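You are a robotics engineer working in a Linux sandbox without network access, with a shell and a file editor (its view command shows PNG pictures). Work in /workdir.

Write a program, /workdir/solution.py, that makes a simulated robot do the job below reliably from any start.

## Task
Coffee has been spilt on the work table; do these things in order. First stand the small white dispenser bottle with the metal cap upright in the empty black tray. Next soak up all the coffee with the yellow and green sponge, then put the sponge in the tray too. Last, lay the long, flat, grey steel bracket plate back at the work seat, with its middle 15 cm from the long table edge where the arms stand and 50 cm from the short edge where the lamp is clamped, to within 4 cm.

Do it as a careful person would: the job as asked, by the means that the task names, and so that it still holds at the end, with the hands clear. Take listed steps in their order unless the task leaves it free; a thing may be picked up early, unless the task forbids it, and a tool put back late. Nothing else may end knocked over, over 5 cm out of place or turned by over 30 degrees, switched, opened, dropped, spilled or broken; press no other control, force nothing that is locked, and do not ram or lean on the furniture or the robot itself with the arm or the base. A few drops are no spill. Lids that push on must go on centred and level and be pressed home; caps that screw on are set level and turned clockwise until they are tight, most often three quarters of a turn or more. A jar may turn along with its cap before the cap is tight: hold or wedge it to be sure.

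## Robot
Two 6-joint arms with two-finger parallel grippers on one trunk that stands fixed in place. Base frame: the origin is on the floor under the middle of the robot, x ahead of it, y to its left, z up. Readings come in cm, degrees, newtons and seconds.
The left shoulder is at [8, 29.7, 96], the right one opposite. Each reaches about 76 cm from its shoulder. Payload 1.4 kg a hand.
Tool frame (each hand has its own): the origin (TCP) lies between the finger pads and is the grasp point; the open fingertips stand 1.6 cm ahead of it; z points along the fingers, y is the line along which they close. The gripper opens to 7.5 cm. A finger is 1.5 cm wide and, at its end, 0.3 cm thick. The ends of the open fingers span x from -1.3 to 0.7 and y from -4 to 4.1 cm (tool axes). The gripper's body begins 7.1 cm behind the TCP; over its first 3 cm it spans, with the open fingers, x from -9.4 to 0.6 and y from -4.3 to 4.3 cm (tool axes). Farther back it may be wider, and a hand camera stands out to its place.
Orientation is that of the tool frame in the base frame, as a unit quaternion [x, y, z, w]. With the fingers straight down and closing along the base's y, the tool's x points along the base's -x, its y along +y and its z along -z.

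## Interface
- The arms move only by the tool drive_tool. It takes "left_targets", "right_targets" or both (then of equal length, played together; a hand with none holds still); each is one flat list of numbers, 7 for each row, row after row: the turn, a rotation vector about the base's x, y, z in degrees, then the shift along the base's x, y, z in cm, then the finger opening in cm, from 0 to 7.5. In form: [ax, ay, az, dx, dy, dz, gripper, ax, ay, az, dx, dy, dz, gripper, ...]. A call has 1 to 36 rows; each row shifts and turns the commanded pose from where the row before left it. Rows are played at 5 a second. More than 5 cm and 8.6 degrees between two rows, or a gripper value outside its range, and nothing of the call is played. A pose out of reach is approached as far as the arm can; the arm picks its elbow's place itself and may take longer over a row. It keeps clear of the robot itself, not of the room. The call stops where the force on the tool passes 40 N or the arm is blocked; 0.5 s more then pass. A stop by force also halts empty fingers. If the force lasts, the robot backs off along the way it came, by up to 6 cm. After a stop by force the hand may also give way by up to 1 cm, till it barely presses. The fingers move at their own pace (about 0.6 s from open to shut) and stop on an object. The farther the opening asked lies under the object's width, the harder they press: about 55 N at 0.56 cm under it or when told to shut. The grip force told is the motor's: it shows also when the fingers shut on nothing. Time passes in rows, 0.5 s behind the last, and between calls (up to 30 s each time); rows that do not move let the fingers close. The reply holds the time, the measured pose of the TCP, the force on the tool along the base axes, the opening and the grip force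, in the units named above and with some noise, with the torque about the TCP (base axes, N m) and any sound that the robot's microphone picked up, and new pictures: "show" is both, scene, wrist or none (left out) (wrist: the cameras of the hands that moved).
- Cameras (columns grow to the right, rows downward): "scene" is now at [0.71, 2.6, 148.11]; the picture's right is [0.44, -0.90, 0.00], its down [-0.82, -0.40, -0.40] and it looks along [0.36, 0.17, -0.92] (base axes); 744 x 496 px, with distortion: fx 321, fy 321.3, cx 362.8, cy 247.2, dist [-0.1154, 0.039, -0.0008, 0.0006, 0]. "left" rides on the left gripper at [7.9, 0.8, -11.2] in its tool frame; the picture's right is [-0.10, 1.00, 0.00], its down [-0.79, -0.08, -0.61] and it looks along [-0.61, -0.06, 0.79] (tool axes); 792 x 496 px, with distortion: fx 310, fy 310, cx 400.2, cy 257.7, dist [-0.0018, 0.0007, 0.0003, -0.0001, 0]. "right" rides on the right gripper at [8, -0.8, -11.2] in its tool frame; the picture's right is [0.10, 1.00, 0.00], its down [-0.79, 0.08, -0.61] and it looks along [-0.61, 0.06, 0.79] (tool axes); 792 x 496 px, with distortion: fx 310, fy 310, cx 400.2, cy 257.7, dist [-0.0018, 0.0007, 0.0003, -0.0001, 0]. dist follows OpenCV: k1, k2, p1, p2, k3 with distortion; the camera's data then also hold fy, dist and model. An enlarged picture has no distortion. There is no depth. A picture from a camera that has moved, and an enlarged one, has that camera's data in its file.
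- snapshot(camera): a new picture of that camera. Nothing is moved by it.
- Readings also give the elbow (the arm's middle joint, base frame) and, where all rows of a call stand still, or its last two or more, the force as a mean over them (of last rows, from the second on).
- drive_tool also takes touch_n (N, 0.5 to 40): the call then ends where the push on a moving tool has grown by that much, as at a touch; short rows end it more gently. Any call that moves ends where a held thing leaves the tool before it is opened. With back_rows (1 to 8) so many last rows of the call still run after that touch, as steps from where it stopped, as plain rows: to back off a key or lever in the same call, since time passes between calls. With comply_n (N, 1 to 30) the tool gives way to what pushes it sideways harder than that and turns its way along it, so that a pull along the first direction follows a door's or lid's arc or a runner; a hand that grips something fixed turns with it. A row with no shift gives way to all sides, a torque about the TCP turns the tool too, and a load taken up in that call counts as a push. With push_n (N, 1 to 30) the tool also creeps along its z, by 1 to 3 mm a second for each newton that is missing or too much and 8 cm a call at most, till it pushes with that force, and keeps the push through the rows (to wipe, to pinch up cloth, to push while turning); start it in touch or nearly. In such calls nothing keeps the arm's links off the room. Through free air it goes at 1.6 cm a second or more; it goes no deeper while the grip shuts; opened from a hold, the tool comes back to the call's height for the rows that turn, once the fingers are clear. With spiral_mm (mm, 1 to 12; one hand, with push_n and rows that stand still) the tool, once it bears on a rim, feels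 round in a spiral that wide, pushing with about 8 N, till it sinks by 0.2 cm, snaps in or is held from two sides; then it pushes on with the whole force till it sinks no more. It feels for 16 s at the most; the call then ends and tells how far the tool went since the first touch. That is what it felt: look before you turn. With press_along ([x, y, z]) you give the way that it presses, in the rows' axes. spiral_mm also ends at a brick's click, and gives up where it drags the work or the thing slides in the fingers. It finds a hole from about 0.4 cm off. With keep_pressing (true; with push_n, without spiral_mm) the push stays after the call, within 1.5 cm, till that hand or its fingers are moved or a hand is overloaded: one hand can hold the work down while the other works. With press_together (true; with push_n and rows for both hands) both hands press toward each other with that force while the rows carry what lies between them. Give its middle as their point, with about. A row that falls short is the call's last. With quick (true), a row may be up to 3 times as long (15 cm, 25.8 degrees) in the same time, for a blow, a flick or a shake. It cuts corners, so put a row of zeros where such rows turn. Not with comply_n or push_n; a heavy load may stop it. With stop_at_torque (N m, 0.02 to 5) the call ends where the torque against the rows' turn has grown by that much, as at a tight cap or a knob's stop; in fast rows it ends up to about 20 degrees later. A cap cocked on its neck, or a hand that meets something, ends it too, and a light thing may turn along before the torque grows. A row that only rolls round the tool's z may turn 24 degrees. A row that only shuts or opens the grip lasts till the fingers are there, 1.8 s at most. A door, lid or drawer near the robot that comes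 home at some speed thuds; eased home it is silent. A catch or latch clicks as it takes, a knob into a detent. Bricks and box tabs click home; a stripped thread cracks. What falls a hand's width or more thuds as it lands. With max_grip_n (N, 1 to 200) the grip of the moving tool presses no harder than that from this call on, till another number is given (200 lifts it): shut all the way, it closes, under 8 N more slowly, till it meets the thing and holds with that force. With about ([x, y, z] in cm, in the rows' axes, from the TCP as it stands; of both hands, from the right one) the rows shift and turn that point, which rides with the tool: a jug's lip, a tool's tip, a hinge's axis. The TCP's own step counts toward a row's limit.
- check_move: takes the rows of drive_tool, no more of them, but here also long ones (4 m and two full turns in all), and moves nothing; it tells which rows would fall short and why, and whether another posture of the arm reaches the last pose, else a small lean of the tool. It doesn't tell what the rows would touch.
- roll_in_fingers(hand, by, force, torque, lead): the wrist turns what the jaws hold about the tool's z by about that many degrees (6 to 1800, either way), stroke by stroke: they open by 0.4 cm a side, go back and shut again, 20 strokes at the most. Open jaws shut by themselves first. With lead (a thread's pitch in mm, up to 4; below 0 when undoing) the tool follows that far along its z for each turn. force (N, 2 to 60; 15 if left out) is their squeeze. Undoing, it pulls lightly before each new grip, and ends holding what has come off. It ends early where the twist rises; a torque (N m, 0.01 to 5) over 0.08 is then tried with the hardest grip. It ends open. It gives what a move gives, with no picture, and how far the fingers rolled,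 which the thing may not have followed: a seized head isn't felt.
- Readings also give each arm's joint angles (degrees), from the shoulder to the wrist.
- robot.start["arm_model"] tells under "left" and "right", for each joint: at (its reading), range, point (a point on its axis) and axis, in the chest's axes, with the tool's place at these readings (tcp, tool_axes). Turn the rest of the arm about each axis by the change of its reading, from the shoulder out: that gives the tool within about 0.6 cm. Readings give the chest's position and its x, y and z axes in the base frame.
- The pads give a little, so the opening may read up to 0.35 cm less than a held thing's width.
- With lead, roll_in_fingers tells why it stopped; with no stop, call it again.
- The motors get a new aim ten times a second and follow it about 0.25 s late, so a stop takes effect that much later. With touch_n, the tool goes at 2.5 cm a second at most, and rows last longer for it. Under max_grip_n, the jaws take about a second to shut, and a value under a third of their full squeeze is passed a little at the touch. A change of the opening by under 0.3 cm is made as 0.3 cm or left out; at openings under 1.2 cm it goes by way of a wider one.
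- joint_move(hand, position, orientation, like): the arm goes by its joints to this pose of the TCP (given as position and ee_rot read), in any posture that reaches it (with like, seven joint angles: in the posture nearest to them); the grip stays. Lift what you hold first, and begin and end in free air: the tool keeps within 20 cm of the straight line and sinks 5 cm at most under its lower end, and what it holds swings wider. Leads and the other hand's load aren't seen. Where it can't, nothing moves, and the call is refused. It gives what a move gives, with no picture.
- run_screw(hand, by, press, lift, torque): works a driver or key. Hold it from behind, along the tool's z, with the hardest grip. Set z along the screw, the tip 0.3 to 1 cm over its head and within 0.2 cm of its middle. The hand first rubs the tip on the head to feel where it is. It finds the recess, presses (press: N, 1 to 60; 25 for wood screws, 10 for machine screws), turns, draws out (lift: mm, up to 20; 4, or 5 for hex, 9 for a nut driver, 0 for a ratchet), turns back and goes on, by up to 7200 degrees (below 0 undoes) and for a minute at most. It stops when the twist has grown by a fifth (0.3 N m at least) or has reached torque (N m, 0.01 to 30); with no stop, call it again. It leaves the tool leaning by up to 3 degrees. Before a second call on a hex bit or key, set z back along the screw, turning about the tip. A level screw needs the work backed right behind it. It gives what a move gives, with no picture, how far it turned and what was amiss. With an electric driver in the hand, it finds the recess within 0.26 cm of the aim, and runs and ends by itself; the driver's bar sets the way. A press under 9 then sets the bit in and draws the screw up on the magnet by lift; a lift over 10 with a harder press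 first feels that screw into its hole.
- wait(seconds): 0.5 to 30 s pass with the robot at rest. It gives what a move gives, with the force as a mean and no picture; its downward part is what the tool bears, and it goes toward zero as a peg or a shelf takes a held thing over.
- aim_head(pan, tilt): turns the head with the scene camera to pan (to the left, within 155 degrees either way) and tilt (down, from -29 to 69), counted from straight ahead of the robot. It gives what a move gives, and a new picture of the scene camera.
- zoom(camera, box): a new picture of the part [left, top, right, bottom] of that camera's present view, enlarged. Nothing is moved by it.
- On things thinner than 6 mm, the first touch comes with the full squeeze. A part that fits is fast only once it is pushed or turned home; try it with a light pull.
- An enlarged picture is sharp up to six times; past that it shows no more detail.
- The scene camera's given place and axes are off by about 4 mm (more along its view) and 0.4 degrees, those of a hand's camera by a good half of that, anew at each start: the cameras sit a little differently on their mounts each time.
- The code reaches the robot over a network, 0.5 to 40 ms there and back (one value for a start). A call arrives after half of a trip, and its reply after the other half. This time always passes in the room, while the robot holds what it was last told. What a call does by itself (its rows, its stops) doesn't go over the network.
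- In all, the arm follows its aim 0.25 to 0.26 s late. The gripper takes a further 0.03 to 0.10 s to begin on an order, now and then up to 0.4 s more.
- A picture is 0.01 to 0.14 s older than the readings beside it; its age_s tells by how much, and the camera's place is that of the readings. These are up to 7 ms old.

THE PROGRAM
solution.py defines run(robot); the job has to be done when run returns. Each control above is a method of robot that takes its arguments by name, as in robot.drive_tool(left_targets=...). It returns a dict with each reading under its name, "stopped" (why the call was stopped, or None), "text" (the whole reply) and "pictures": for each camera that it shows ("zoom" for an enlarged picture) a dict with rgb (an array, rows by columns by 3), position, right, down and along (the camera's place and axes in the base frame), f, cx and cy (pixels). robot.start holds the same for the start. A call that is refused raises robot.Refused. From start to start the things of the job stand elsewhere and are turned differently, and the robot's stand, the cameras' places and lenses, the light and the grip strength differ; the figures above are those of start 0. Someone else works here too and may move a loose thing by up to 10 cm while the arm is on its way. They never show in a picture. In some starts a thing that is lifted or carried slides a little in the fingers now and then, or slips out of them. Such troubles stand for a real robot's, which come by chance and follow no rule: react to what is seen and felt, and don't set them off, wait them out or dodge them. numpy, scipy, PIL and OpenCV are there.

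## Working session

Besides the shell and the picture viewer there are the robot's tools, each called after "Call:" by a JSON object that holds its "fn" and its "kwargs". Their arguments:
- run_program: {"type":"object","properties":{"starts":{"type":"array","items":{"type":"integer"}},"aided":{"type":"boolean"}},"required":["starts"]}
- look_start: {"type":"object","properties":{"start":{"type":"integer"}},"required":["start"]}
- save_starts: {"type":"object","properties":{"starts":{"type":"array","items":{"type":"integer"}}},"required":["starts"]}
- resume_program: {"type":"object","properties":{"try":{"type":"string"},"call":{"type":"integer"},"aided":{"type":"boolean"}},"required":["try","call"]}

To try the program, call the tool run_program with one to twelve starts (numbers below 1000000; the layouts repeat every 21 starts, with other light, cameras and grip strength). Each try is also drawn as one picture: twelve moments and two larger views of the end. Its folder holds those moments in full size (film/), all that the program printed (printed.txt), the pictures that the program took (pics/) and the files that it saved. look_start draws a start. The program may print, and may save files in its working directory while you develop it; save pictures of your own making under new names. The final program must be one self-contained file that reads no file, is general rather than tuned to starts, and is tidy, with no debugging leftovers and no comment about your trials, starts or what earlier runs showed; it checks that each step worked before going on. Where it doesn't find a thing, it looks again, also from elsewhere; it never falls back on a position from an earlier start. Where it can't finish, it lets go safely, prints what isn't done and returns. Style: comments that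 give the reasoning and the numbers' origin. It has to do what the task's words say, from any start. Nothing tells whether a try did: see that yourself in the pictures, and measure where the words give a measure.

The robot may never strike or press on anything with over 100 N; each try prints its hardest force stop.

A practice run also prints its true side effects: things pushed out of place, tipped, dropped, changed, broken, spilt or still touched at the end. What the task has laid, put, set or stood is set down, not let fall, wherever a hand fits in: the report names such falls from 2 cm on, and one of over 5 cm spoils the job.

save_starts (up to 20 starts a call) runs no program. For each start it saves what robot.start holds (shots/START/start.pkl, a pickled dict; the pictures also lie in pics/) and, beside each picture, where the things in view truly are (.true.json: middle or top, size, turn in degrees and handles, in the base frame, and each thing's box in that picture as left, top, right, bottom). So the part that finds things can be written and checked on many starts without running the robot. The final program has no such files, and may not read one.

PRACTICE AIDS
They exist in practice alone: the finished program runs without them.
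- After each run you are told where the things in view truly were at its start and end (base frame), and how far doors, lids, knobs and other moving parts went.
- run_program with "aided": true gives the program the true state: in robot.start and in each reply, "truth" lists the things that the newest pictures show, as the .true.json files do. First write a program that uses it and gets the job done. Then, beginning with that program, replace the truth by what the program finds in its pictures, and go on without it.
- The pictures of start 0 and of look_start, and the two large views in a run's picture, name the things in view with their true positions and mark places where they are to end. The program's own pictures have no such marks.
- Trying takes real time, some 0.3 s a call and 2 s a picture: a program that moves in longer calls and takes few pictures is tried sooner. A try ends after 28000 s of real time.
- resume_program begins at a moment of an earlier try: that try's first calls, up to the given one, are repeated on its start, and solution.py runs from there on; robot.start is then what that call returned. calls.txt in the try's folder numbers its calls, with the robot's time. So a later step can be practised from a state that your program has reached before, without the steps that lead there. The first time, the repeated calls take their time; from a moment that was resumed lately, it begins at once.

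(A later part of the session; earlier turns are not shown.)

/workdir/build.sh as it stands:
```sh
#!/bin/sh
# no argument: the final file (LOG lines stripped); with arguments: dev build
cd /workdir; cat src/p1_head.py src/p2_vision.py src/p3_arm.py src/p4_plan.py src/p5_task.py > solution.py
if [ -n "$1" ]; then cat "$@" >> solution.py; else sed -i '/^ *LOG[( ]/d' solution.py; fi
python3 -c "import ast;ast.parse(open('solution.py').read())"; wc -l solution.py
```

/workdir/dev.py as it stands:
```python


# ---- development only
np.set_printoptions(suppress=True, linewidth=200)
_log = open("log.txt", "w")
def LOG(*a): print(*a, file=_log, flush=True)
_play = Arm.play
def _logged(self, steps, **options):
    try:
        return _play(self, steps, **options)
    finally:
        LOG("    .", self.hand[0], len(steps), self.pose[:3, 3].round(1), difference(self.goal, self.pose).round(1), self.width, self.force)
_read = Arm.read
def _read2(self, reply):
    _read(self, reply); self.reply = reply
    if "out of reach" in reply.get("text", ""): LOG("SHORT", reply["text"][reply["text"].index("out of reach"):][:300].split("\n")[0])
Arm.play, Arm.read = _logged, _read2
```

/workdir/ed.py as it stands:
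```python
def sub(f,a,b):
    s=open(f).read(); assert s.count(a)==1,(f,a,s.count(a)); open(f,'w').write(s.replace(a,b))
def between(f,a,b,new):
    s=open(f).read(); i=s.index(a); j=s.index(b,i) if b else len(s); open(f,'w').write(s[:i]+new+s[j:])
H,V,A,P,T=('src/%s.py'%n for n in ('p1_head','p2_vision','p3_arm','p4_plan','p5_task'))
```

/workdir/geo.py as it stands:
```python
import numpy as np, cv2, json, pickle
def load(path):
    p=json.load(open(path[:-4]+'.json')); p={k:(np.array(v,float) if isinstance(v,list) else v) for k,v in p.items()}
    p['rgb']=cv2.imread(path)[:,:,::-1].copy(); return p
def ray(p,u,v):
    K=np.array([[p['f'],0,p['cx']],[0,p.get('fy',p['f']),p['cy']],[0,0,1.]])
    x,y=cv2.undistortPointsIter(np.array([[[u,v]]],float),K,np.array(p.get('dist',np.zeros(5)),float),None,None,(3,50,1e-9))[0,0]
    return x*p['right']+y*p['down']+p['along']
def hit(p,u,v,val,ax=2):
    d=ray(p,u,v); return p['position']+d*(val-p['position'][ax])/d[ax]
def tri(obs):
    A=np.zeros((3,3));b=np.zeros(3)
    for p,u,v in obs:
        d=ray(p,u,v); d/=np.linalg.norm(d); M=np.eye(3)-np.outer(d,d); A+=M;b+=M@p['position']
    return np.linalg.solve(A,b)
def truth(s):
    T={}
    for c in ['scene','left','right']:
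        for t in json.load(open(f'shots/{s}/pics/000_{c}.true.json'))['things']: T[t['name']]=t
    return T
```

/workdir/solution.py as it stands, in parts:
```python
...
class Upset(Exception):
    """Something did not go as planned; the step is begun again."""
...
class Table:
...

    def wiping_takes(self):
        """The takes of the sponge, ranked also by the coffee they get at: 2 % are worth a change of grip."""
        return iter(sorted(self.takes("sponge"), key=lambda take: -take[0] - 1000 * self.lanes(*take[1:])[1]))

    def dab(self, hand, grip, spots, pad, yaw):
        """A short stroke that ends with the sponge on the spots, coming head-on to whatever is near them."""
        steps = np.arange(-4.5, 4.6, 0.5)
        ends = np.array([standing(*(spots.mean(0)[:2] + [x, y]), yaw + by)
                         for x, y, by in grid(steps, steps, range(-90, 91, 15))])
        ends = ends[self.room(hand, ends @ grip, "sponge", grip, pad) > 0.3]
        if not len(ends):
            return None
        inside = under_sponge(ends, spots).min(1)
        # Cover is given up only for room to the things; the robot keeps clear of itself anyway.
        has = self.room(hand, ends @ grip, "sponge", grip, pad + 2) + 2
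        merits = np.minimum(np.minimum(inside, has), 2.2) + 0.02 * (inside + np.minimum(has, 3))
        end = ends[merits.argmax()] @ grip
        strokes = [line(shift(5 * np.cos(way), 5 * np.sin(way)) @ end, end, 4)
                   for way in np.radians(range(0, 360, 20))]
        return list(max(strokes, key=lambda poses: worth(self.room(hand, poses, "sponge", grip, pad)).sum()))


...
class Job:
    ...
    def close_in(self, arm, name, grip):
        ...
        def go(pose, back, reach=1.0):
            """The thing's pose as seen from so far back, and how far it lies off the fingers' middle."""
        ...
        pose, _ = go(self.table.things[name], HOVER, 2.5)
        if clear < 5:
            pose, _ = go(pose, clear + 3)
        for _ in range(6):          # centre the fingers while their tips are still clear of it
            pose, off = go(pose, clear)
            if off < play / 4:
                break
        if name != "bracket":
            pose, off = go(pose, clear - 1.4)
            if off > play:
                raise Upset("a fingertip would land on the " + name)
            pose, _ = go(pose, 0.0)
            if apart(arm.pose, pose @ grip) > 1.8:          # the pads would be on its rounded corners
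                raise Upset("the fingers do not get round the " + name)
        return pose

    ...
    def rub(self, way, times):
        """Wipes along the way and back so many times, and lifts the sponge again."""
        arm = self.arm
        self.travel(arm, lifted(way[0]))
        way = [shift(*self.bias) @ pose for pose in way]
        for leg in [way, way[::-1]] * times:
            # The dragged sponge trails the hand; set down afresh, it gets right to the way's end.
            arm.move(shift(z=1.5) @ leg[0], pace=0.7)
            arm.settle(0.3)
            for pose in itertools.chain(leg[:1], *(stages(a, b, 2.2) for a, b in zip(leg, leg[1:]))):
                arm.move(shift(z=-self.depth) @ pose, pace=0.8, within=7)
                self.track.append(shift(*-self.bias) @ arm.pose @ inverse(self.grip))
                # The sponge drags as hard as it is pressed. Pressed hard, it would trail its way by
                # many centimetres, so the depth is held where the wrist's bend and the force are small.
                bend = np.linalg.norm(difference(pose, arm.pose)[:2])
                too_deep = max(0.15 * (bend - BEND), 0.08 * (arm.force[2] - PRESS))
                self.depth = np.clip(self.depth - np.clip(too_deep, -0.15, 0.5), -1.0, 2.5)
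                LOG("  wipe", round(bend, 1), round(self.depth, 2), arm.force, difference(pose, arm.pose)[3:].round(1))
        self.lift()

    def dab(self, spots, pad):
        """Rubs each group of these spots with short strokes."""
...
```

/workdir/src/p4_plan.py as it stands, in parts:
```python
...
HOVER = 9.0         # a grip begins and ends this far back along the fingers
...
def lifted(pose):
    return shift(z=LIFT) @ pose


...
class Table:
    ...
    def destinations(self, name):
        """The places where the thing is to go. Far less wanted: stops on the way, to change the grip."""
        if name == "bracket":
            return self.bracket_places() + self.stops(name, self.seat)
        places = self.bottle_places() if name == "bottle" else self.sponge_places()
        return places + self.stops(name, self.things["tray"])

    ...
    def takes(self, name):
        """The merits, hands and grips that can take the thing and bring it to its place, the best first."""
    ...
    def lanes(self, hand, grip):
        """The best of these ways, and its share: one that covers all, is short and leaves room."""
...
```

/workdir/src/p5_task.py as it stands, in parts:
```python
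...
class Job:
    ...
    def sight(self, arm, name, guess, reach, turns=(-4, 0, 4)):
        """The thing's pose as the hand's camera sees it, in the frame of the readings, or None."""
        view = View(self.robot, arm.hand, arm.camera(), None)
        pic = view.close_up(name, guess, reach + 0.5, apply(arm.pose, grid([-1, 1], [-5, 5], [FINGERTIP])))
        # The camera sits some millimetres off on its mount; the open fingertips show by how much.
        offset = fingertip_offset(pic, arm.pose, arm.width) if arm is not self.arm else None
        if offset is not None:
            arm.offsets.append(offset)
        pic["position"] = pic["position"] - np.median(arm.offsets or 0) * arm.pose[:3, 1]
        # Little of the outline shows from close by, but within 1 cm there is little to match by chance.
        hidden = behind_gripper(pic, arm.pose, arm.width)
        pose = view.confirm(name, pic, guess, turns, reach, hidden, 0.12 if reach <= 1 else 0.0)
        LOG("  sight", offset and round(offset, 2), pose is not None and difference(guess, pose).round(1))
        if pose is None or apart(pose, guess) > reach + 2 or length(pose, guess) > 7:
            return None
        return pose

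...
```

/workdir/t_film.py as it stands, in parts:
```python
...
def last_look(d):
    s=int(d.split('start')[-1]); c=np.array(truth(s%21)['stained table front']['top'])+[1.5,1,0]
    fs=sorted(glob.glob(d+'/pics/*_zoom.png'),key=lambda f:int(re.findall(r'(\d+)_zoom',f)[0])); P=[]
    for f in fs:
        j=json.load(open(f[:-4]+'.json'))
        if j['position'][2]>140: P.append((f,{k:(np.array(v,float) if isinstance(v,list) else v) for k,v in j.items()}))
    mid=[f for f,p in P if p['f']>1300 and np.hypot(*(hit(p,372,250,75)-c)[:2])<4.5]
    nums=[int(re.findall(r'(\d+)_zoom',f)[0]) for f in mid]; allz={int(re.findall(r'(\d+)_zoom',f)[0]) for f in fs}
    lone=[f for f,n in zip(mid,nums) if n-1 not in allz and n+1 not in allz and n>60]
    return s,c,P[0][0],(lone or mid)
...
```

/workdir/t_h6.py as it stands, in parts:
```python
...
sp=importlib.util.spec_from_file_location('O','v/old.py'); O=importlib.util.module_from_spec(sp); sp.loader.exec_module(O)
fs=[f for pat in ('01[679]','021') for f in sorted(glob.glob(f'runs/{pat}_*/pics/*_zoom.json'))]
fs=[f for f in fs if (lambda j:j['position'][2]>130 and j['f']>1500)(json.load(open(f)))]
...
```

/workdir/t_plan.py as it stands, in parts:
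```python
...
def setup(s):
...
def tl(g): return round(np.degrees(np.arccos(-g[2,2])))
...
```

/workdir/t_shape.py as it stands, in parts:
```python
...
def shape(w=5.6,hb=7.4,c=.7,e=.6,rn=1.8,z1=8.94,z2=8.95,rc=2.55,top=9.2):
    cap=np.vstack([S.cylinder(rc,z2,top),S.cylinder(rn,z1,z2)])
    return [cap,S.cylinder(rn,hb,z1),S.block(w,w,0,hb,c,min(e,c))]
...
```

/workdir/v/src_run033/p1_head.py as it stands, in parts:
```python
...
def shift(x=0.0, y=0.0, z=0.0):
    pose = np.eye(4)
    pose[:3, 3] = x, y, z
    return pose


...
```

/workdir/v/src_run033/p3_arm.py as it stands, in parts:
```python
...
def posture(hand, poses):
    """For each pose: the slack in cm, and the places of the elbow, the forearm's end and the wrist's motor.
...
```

View /workdir/runs/034_start322/film.png

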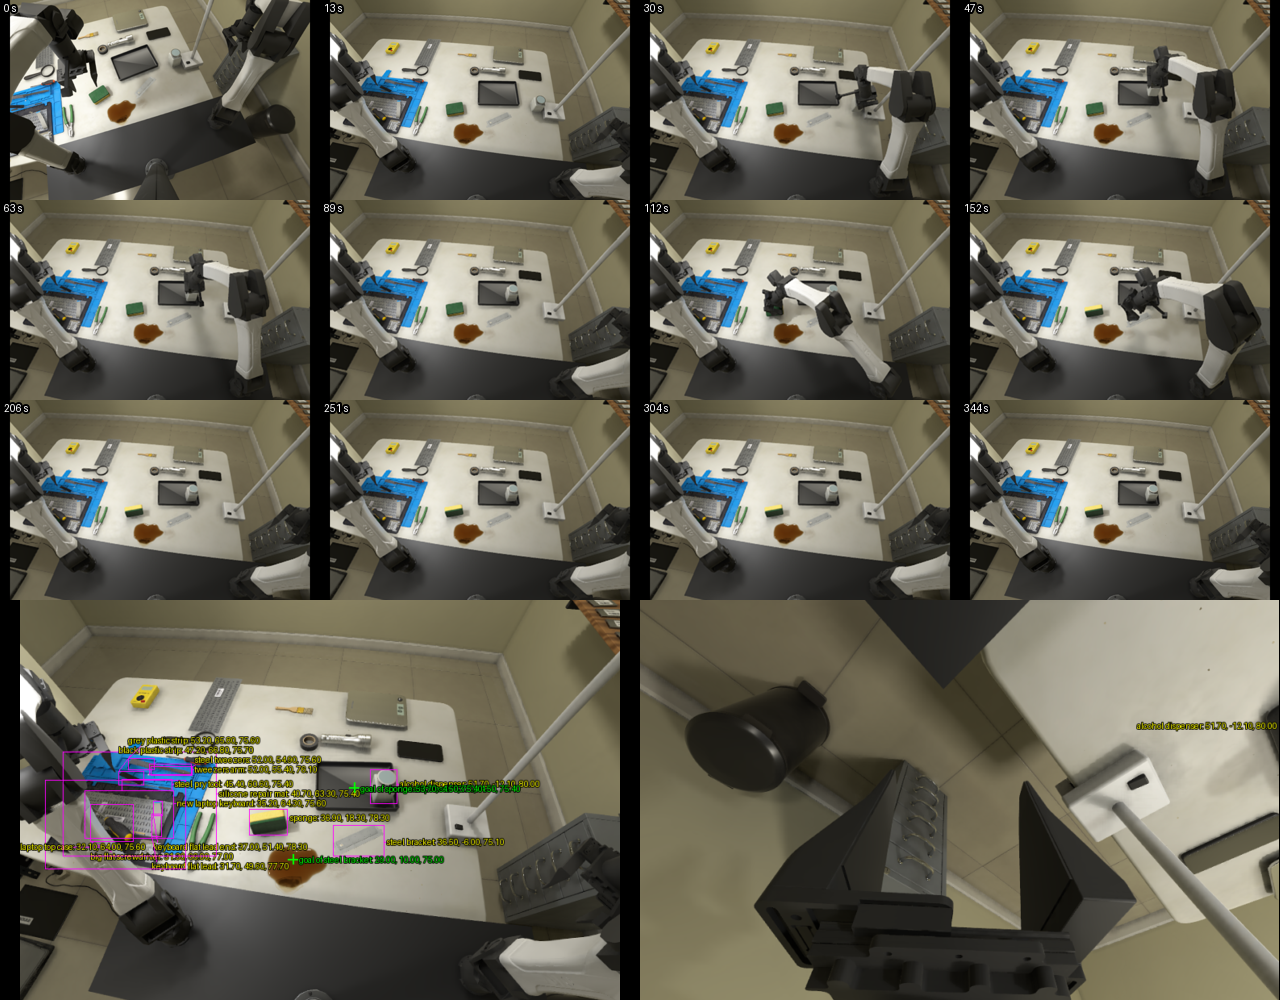

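```bash
cd /workdir; python3 - <<'E'
import glob,re,json,cv2,numpy as np
d='runs/034_start322'; fs=sorted(glob.glob(d+'/pics/*_zoom.json'),key=lambda f:int(re.findall(r'(\d+)_zoom',f)[0]))
H=[f for f in fs if json.load(open(f))['position'][2]<140 and int(re.findall(r'(\d+)_zoom',f)[0])>85][:6]
ims=[]
for f in H:
    im=cv2.imread(f[:-5]+'.png'); h,w=im.shape[:2]; k=min(600/w,420/h); im=cv2.resize(im,None,fx=k,fy=k); c=np.zeros((420,600,3),np.uint8); c[:im.shape[0],:im.shape[1]]=im[:420,:600]; cv2.putText(c,f[-13:-10],(3,18),0,.6,(0,0,255),2); ims.append(c)
cv2.imwrite('v/a.png',np.vstack([np.hstack(ims[i:i+3]) for i in (0,3)]))
E
grep "^found sponge" runs/034_start322/log.txt | tr '\n' ';'; grep "fit sponge scene" runs/034_start322/log.txt | tr '\n' ';'
```

```text
found sponge [39.1 18.1 75.2] 109;found sponge [39.1 18.1 75.2] 109;found sponge [39.1 18.1 75.2] 109;found sponge [37.5 18.1 75. ] 110;found sponge [37.7 18.1 74.8] 110;found sponge [37.5 18.1 75.1] 110;found sponge [37.7 18.1 74.7] 110;found sponge [37.7 18.1 74.7] 110;found sponge [37.6 18.1 74.8] 110;found sponge [37.7 18.1 74.7] 110;  fit sponge scene 0.95;  fit sponge scene 0.95;  fit sponge scene 0.95;  fit sponge scene 0.37;  fit sponge scene 0.68;  fit sponge scene 0.38;  fit sponge scene 0.73;  fit sponge scene 0.38;  fit sponge scene 0.68;  fit sponge scene 0.39;  fit sponge scene 0.73;  fit sponge scene 0.38;  fit sponge scene 0.74;  fit sponge scene 0.39;  fit sponge scene 0.72;  fit sponge scene 0.36;  fit sponge scene 0.74;
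```

View /workdir/v/a.png

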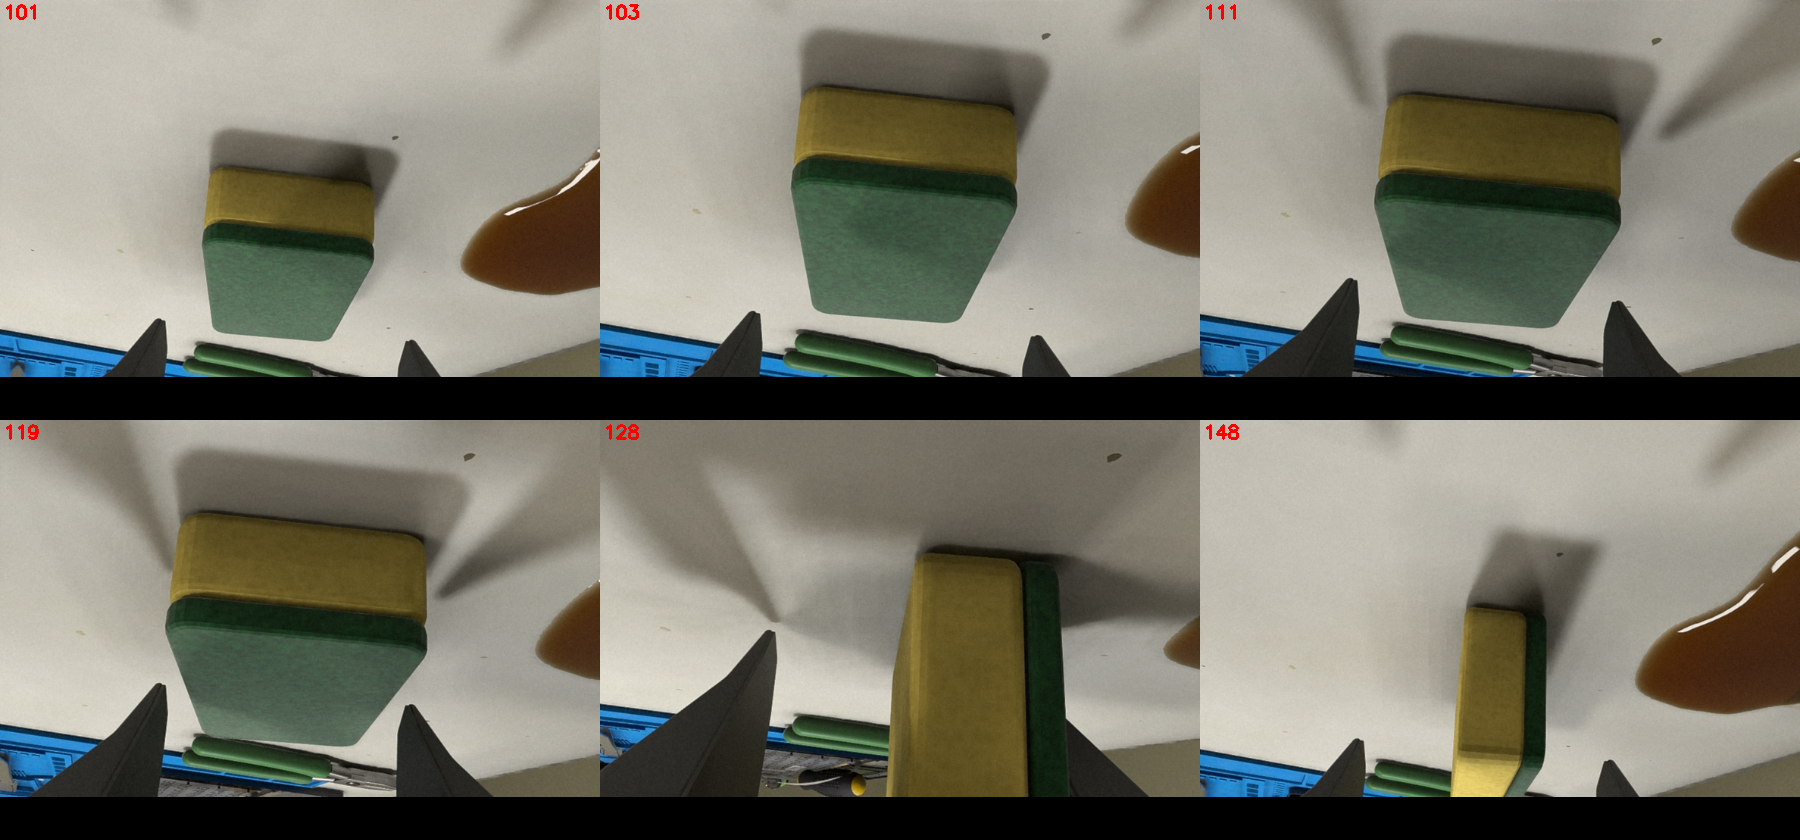

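```bash
cd /workdir; cat > t_wt2.py <<'E'
import os; os.environ['OMP_NUM_THREADS']=os.environ['OPENBLAS_NUM_THREADS']='1'
from t_plan import *
import multiprocessing as mp
def one(s):
    J=setup(s); B=J.table; B.things['bottle']=max(B.destinations('bottle'),key=lambda e:e[1])[0]; o=f'{s}: '
    for m,h,g in B.takes('sponge'):
        p=B.things['sponge']@g; sl=posture(h,np.array([p,lifted(p),p@shift(z=-HOVER)]))[0].min()
        o+=f'{h[0]}{tl(g)} m{m:.0f} s{sl:.1f} c{B.lanes(h,g)[1]:.3f}|'
    return o
if __name__=='__main__':
    with mp.Pool() as P:
        for o in P.imap(one,range(21)): print(o)
E
python3 t_wt2.py
```

```text
0: l20 m12 s12.0 c1.000|l30 m12 s16.1 c1.000|l35 m11 s17.1 c1.000|l40 m10 s14.6 c1.000|l10 m10 s7.9 c1.000|l0 m8 s2.7 c1.000|l45 m7 s12.3 c1.000|
1: l30 m9 s4.1 c1.000|l35 m8 s4.6 c1.000|l20 m8 s2.6 c1.000|l40 m7 s5.1 c1.000|l0 m5 s1.8 c1.000|l45 m4 s5.5 c1.000|l10 m3 s0.7 c1.000|
2: l30 m11 s7.0 c1.000|l20 m10 s6.3 c1.000|l35 m9 s7.2 c1.000|l20 m7 s2.2 c1.000|l40 m6 s7.2 c1.000|l0 m6 s3.8 c1.000|l10 m5 s5.2 c1.000|l10 m5 s4.3 c1.000|l0 m5 s5.9 c1.000|
3: l20 m11 s17.5 c0.884|l30 m11 s16.7 c0.948|l35 m10 s14.8 c0.956|l10 m10 s13.7 c0.935|l40 m9 s13.1 c0.961|l0 m9 s9.3 c1.000|l45 m7 s11.5 c0.966|
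4: l30 m11 s12.7 c0.996|l20 m11 s17.5 c0.998|l35 m10 s10.4 c0.988|l40 m9 s8.2 c0.988|l10 m8 s15.0 c0.998|l0 m8 s10.1 c0.998|l45 m7 s6.0 c0.985|
5: l30 m11 s8.1 c0.965|l35 m11 s9.0 c0.981|l20 m11 s6.1 c0.900|l40 m10 s9.9 c0.986|l10 m9 s3.6 c0.935|l45 m7 s10.7 c0.967|l0 m2 s0.8 c1.000|l0 m1 s0.8 c1.000|
6: l35 m-10 s6.2 c1.000|l30 m-11 s4.4 c1.000|l40 m-12 s7.9 c1.000|l45 m-15 s9.6 c1.000|l20 m-17 s0.8 c0.997|
7: l40 m5 s14.1 c0.948|l45 m4 s13.3 c0.913|r40 m1 s1.3 c0.981|l0 m-9 s11.0 c0.981|l10 m-9 s13.9 c0.883|l20 m-10 s16.6 c0.857|l30 m-10 s16.0 c0.944|l35 m-10 s15.0 c0.948|
8: l10 m11 s14.6 c0.999|l20 m11 s17.8 c0.990|l30 m11 s14.4 c0.982|l0 m11 s10.5 c1.000|l35 m11 s12.5 c0.982|l40 m9 s10.8 c0.982|l45 m7 s9.2 c0.982|
9: l30 m11 s7.8 c0.942|l35 m11 s6.5 c0.942|l20 m10 s10.1 c0.942|l40 m9 s5.1 c0.942|l20 m9 s4.0 c0.942|l0 m7 s8.5 c0.942|l30 m6 s1.5 c0.942|l45 m5 s3.6 c0.940|l0 m5 s9.4 c0.942|l10 m-9 s10.1 c0.942|l10 m-9 s6.3 c0.942|
10: l20 m11 s12.6 c1.000|l30 m10 s15.3 c1.000|l10 m10 s9.4 c1.000|l35 m10 s16.6 c1.000|l0 m9 s5.7 c1.000|l40 m9 s17.6 c1.000|l45 m7 s15.9 c1.000|
11: l45 m4 s1.2 c1.000|l40 m1 s0.7 c1.000|
12: l35 m10 s12.3 c1.000|l30 m10 s14.5 c1.000|l40 m9 s10.1 c1.000|l20 m9 s18.7 c1.000|l45 m7 s8.1 c1.000|l0 m-8 s9.5 c1.000|l10 m-9 s14.4 c1.000|
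13: l30 m10 s9.2 c0.993|l35 m10 s11.2 c0.993|l20 m10 s5.1 c0.993|l40 m9 s13.2 c0.993|l45 m7 s15.1 c0.993|l10 m4 s1.0 c0.997|
14: l35 m10 s10.6 c1.000|l30 m10 s9.0 c1.000|l40 m9 s12.1 c1.000|l45 m7 s13.6 c1.000|l20 m4 s5.9 c1.000|l10 m-11 s2.7 c1.000|
15: l20 m11 s15.5 c0.921|l30 m11 s13.5 c0.895|l0 m11 s11.9 c0.959|l35 m11 s12.7 c0.894|l10 m10 s14.5 c0.948|l40 m10 s11.9 c0.893|l45 m7 s11.1 c0.890|
16: l20 m10 s11.1 c0.900|l30 m8 s8.0 c0.965|l0 m8 s12.6 c1.000|l10 m7 s14.4 c0.935|l35 m5 s6.3 c0.981|
17: l0 m11 s10.9 c0.993|l20 m11 s15.8 c0.993|l30 m11 s16.9 c0.993|l35 m11 s15.9 c0.993|l10 m10 s13.5 c0.993|l40 m10 s14.8 c0.993|l45 m7 s13.5 c0.993|
18: l20 m11 s11.6 c0.866|l30 m11 s14.8 c0.866|l35 m11 s16.4 c0.866|l10 m11 s8.2 c0.947|l0 m10 s4.0 c0.949|l40 m10 s17.9 c0.866|l45 m7 s17.0 c0.866|
19: l35 m10 s11.0 c1.000|l30 m10 s8.9 c1.000|l40 m9 s13.0 c1.000|l45 m7 s15.0 c1.000|l20 m-10 s4.6 c1.000|l10 m-19 s0.4 c1.000|
20: l30 m11 s10.6 c1.000|l35 m11 s9.1 c1.000|l20 m10 s13.2 c1.000|l40 m10 s7.6 c1.000|l45 m6 s5.8 c1.000|l0 m6 s5.6 c1.000|l0 m6 s11.7 c1.000|l10 m5 s13.0 c1.000|l10 m2 s3.0 c1.000|
```

```bash
cd /workdir; python3 - <<'E'
from ed import *
sub(T,"-0.15, 0.5), -1.0, 2.5)","-0.15, 0.5), -1.0, 1.5)")
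between(P,"    def wiping_takes(self):","    def dab(",'''    def wiping_takes(self):
        """The takes of the sponge, ranked also by the coffee they get at: 2 % are worth a change of grip."""
        def rank(take):
            merit, hand, grip = take
            slanting = grip[2, 2] > -0.8          # by over 35 degrees: such fingertips may dig into the table
            return merit + 1000 * self.lanes(hand, grip)[1] - 20 * slanting

        return iter(sorted(self.takes("sponge"), key=rank, reverse=True))

''')
sub(T,'''            pose, off = go(pose, clear - 1.4)
            if off > play:
                raise Upset("a fingertip would land on the " + name)
''','''            # A fingertip that bore down 2 cm on the sponge's edge would flip it, so the steps are shorter.
            for back in [clear - 1.4, clear - 2.7] if name == "sponge" else [clear - 1.4]:
                pose, off = go(pose, max(back, 0.0))
                if off > play:
                    raise Upset("a fingertip would land on the " + name)
''')
E
./build.sh; python3 lint.py; awk 'length>110' solution.py; ./build.sh dev.py;  grep -h -A40 "^take sponge" runs/03[034]*/log.txt | grep "off\|fit sponge [lr]" | awk '{printf "%s %s %s; ", $1=="off"?"|":"", $2=="sponge"?"":$2, $NF}' | cut -c1-1500
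```

```text
1533 solution.py
undefined set()
1570 solution.py
  0.98; | 9.0 -0.25;   0.98; | 6.4 0.19;   0.98; | 3.4 -0.04;   0.98; | 2.0 0.01;   0.97; | 0.0 -0.06;   0.98; | 9.0 0.63;   0.98; | 6.6 0.03;   0.98; | 3.6 0.04;   0.98; | 2.2 -0.0;   0.98; | 0.0 -0.01;   0.98; | 9.0 -0.2;   0.98; | 7.1 -0.12;   0.97; | 4.1 0.01;   0.97; | 2.7 -0.11;   0.99; | 0.0 0.14;   0.91; | 9.0 -0.51;   0.94; | 7.1 0.21;   0.91; | 4.1 0.0;   0.92; | 2.7 0.01;   0.94; | 0.0 0.17;   0.92; | 9.0 0.12;   0.93; | 6.4 0.22;   0.96; | 3.4 0.0;   0.97; | 2.0 -0.09;   0.95; | 0.0 -0.01;   0.95; | 9.0 0.74;   0.95; | 6.4 0.22;   0.96; | 3.4 -0.08;   0.95; | 2.0 -0.22;   0.95; | 0.0 0.05;   0.93; | 9.0 0.21;   0.95; | 6.4 -0.02;   0.98; | 3.4 0.0;   0.98; | 2.0 0.03;   0.98; | 0.0 -0.01;   0.98; | 9.0 -0.05;   0.98; | 6.4 0.11;   0.98; | 3.4 0.08;   0.97; | 2.0 -0.09;   0.61; | 0.0 0.12;   0.98; | 9.0 -0.32;   0.98; | 6.4 0.12;   0.98; | 3.4 -0.16;   0.98; | 3.4 0.07;   0.97; | 2.0 0.02;   0.96; | 0.0 0.05;   0.91; | 9.0 -0.42;   0.93; | 7.4 0.08;   0.9; | 4.4 0.06;   0.91; | 3.0 0.06;   0.96; | 0.0 0.16;   0.98; | 9.0 -0.49;   0.98; | 7.4 0.22;   0.96; | 4.4 -0.03;   0.96; | 3.0 0.17;   0.92; | 0.0 -0.59;   0.92; | 9.0 0.53;   0.91; | 7.4 0.13;   0.88; | 4.4 -0.04;   0.9; | 3.0 0.18;   0.9; | 0.0 0.18;   0.97; | 9.0 0.55;   0.98; | 6.4 -0.14;   0.98; | 3.4 -0.12;   0.98; | 2.0 -0.06;   0.97; | 0.0 0.0;   0.91; | 9.0 -0.3;   0.93; | 7.4 -0.16;   0.9; | 4.4 0.05;   0.91; | 3.0 -0.01;   0.25;   0.33;   0.44;   0.48;   0.46;   0.44;   0.48;   0.55; 
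```

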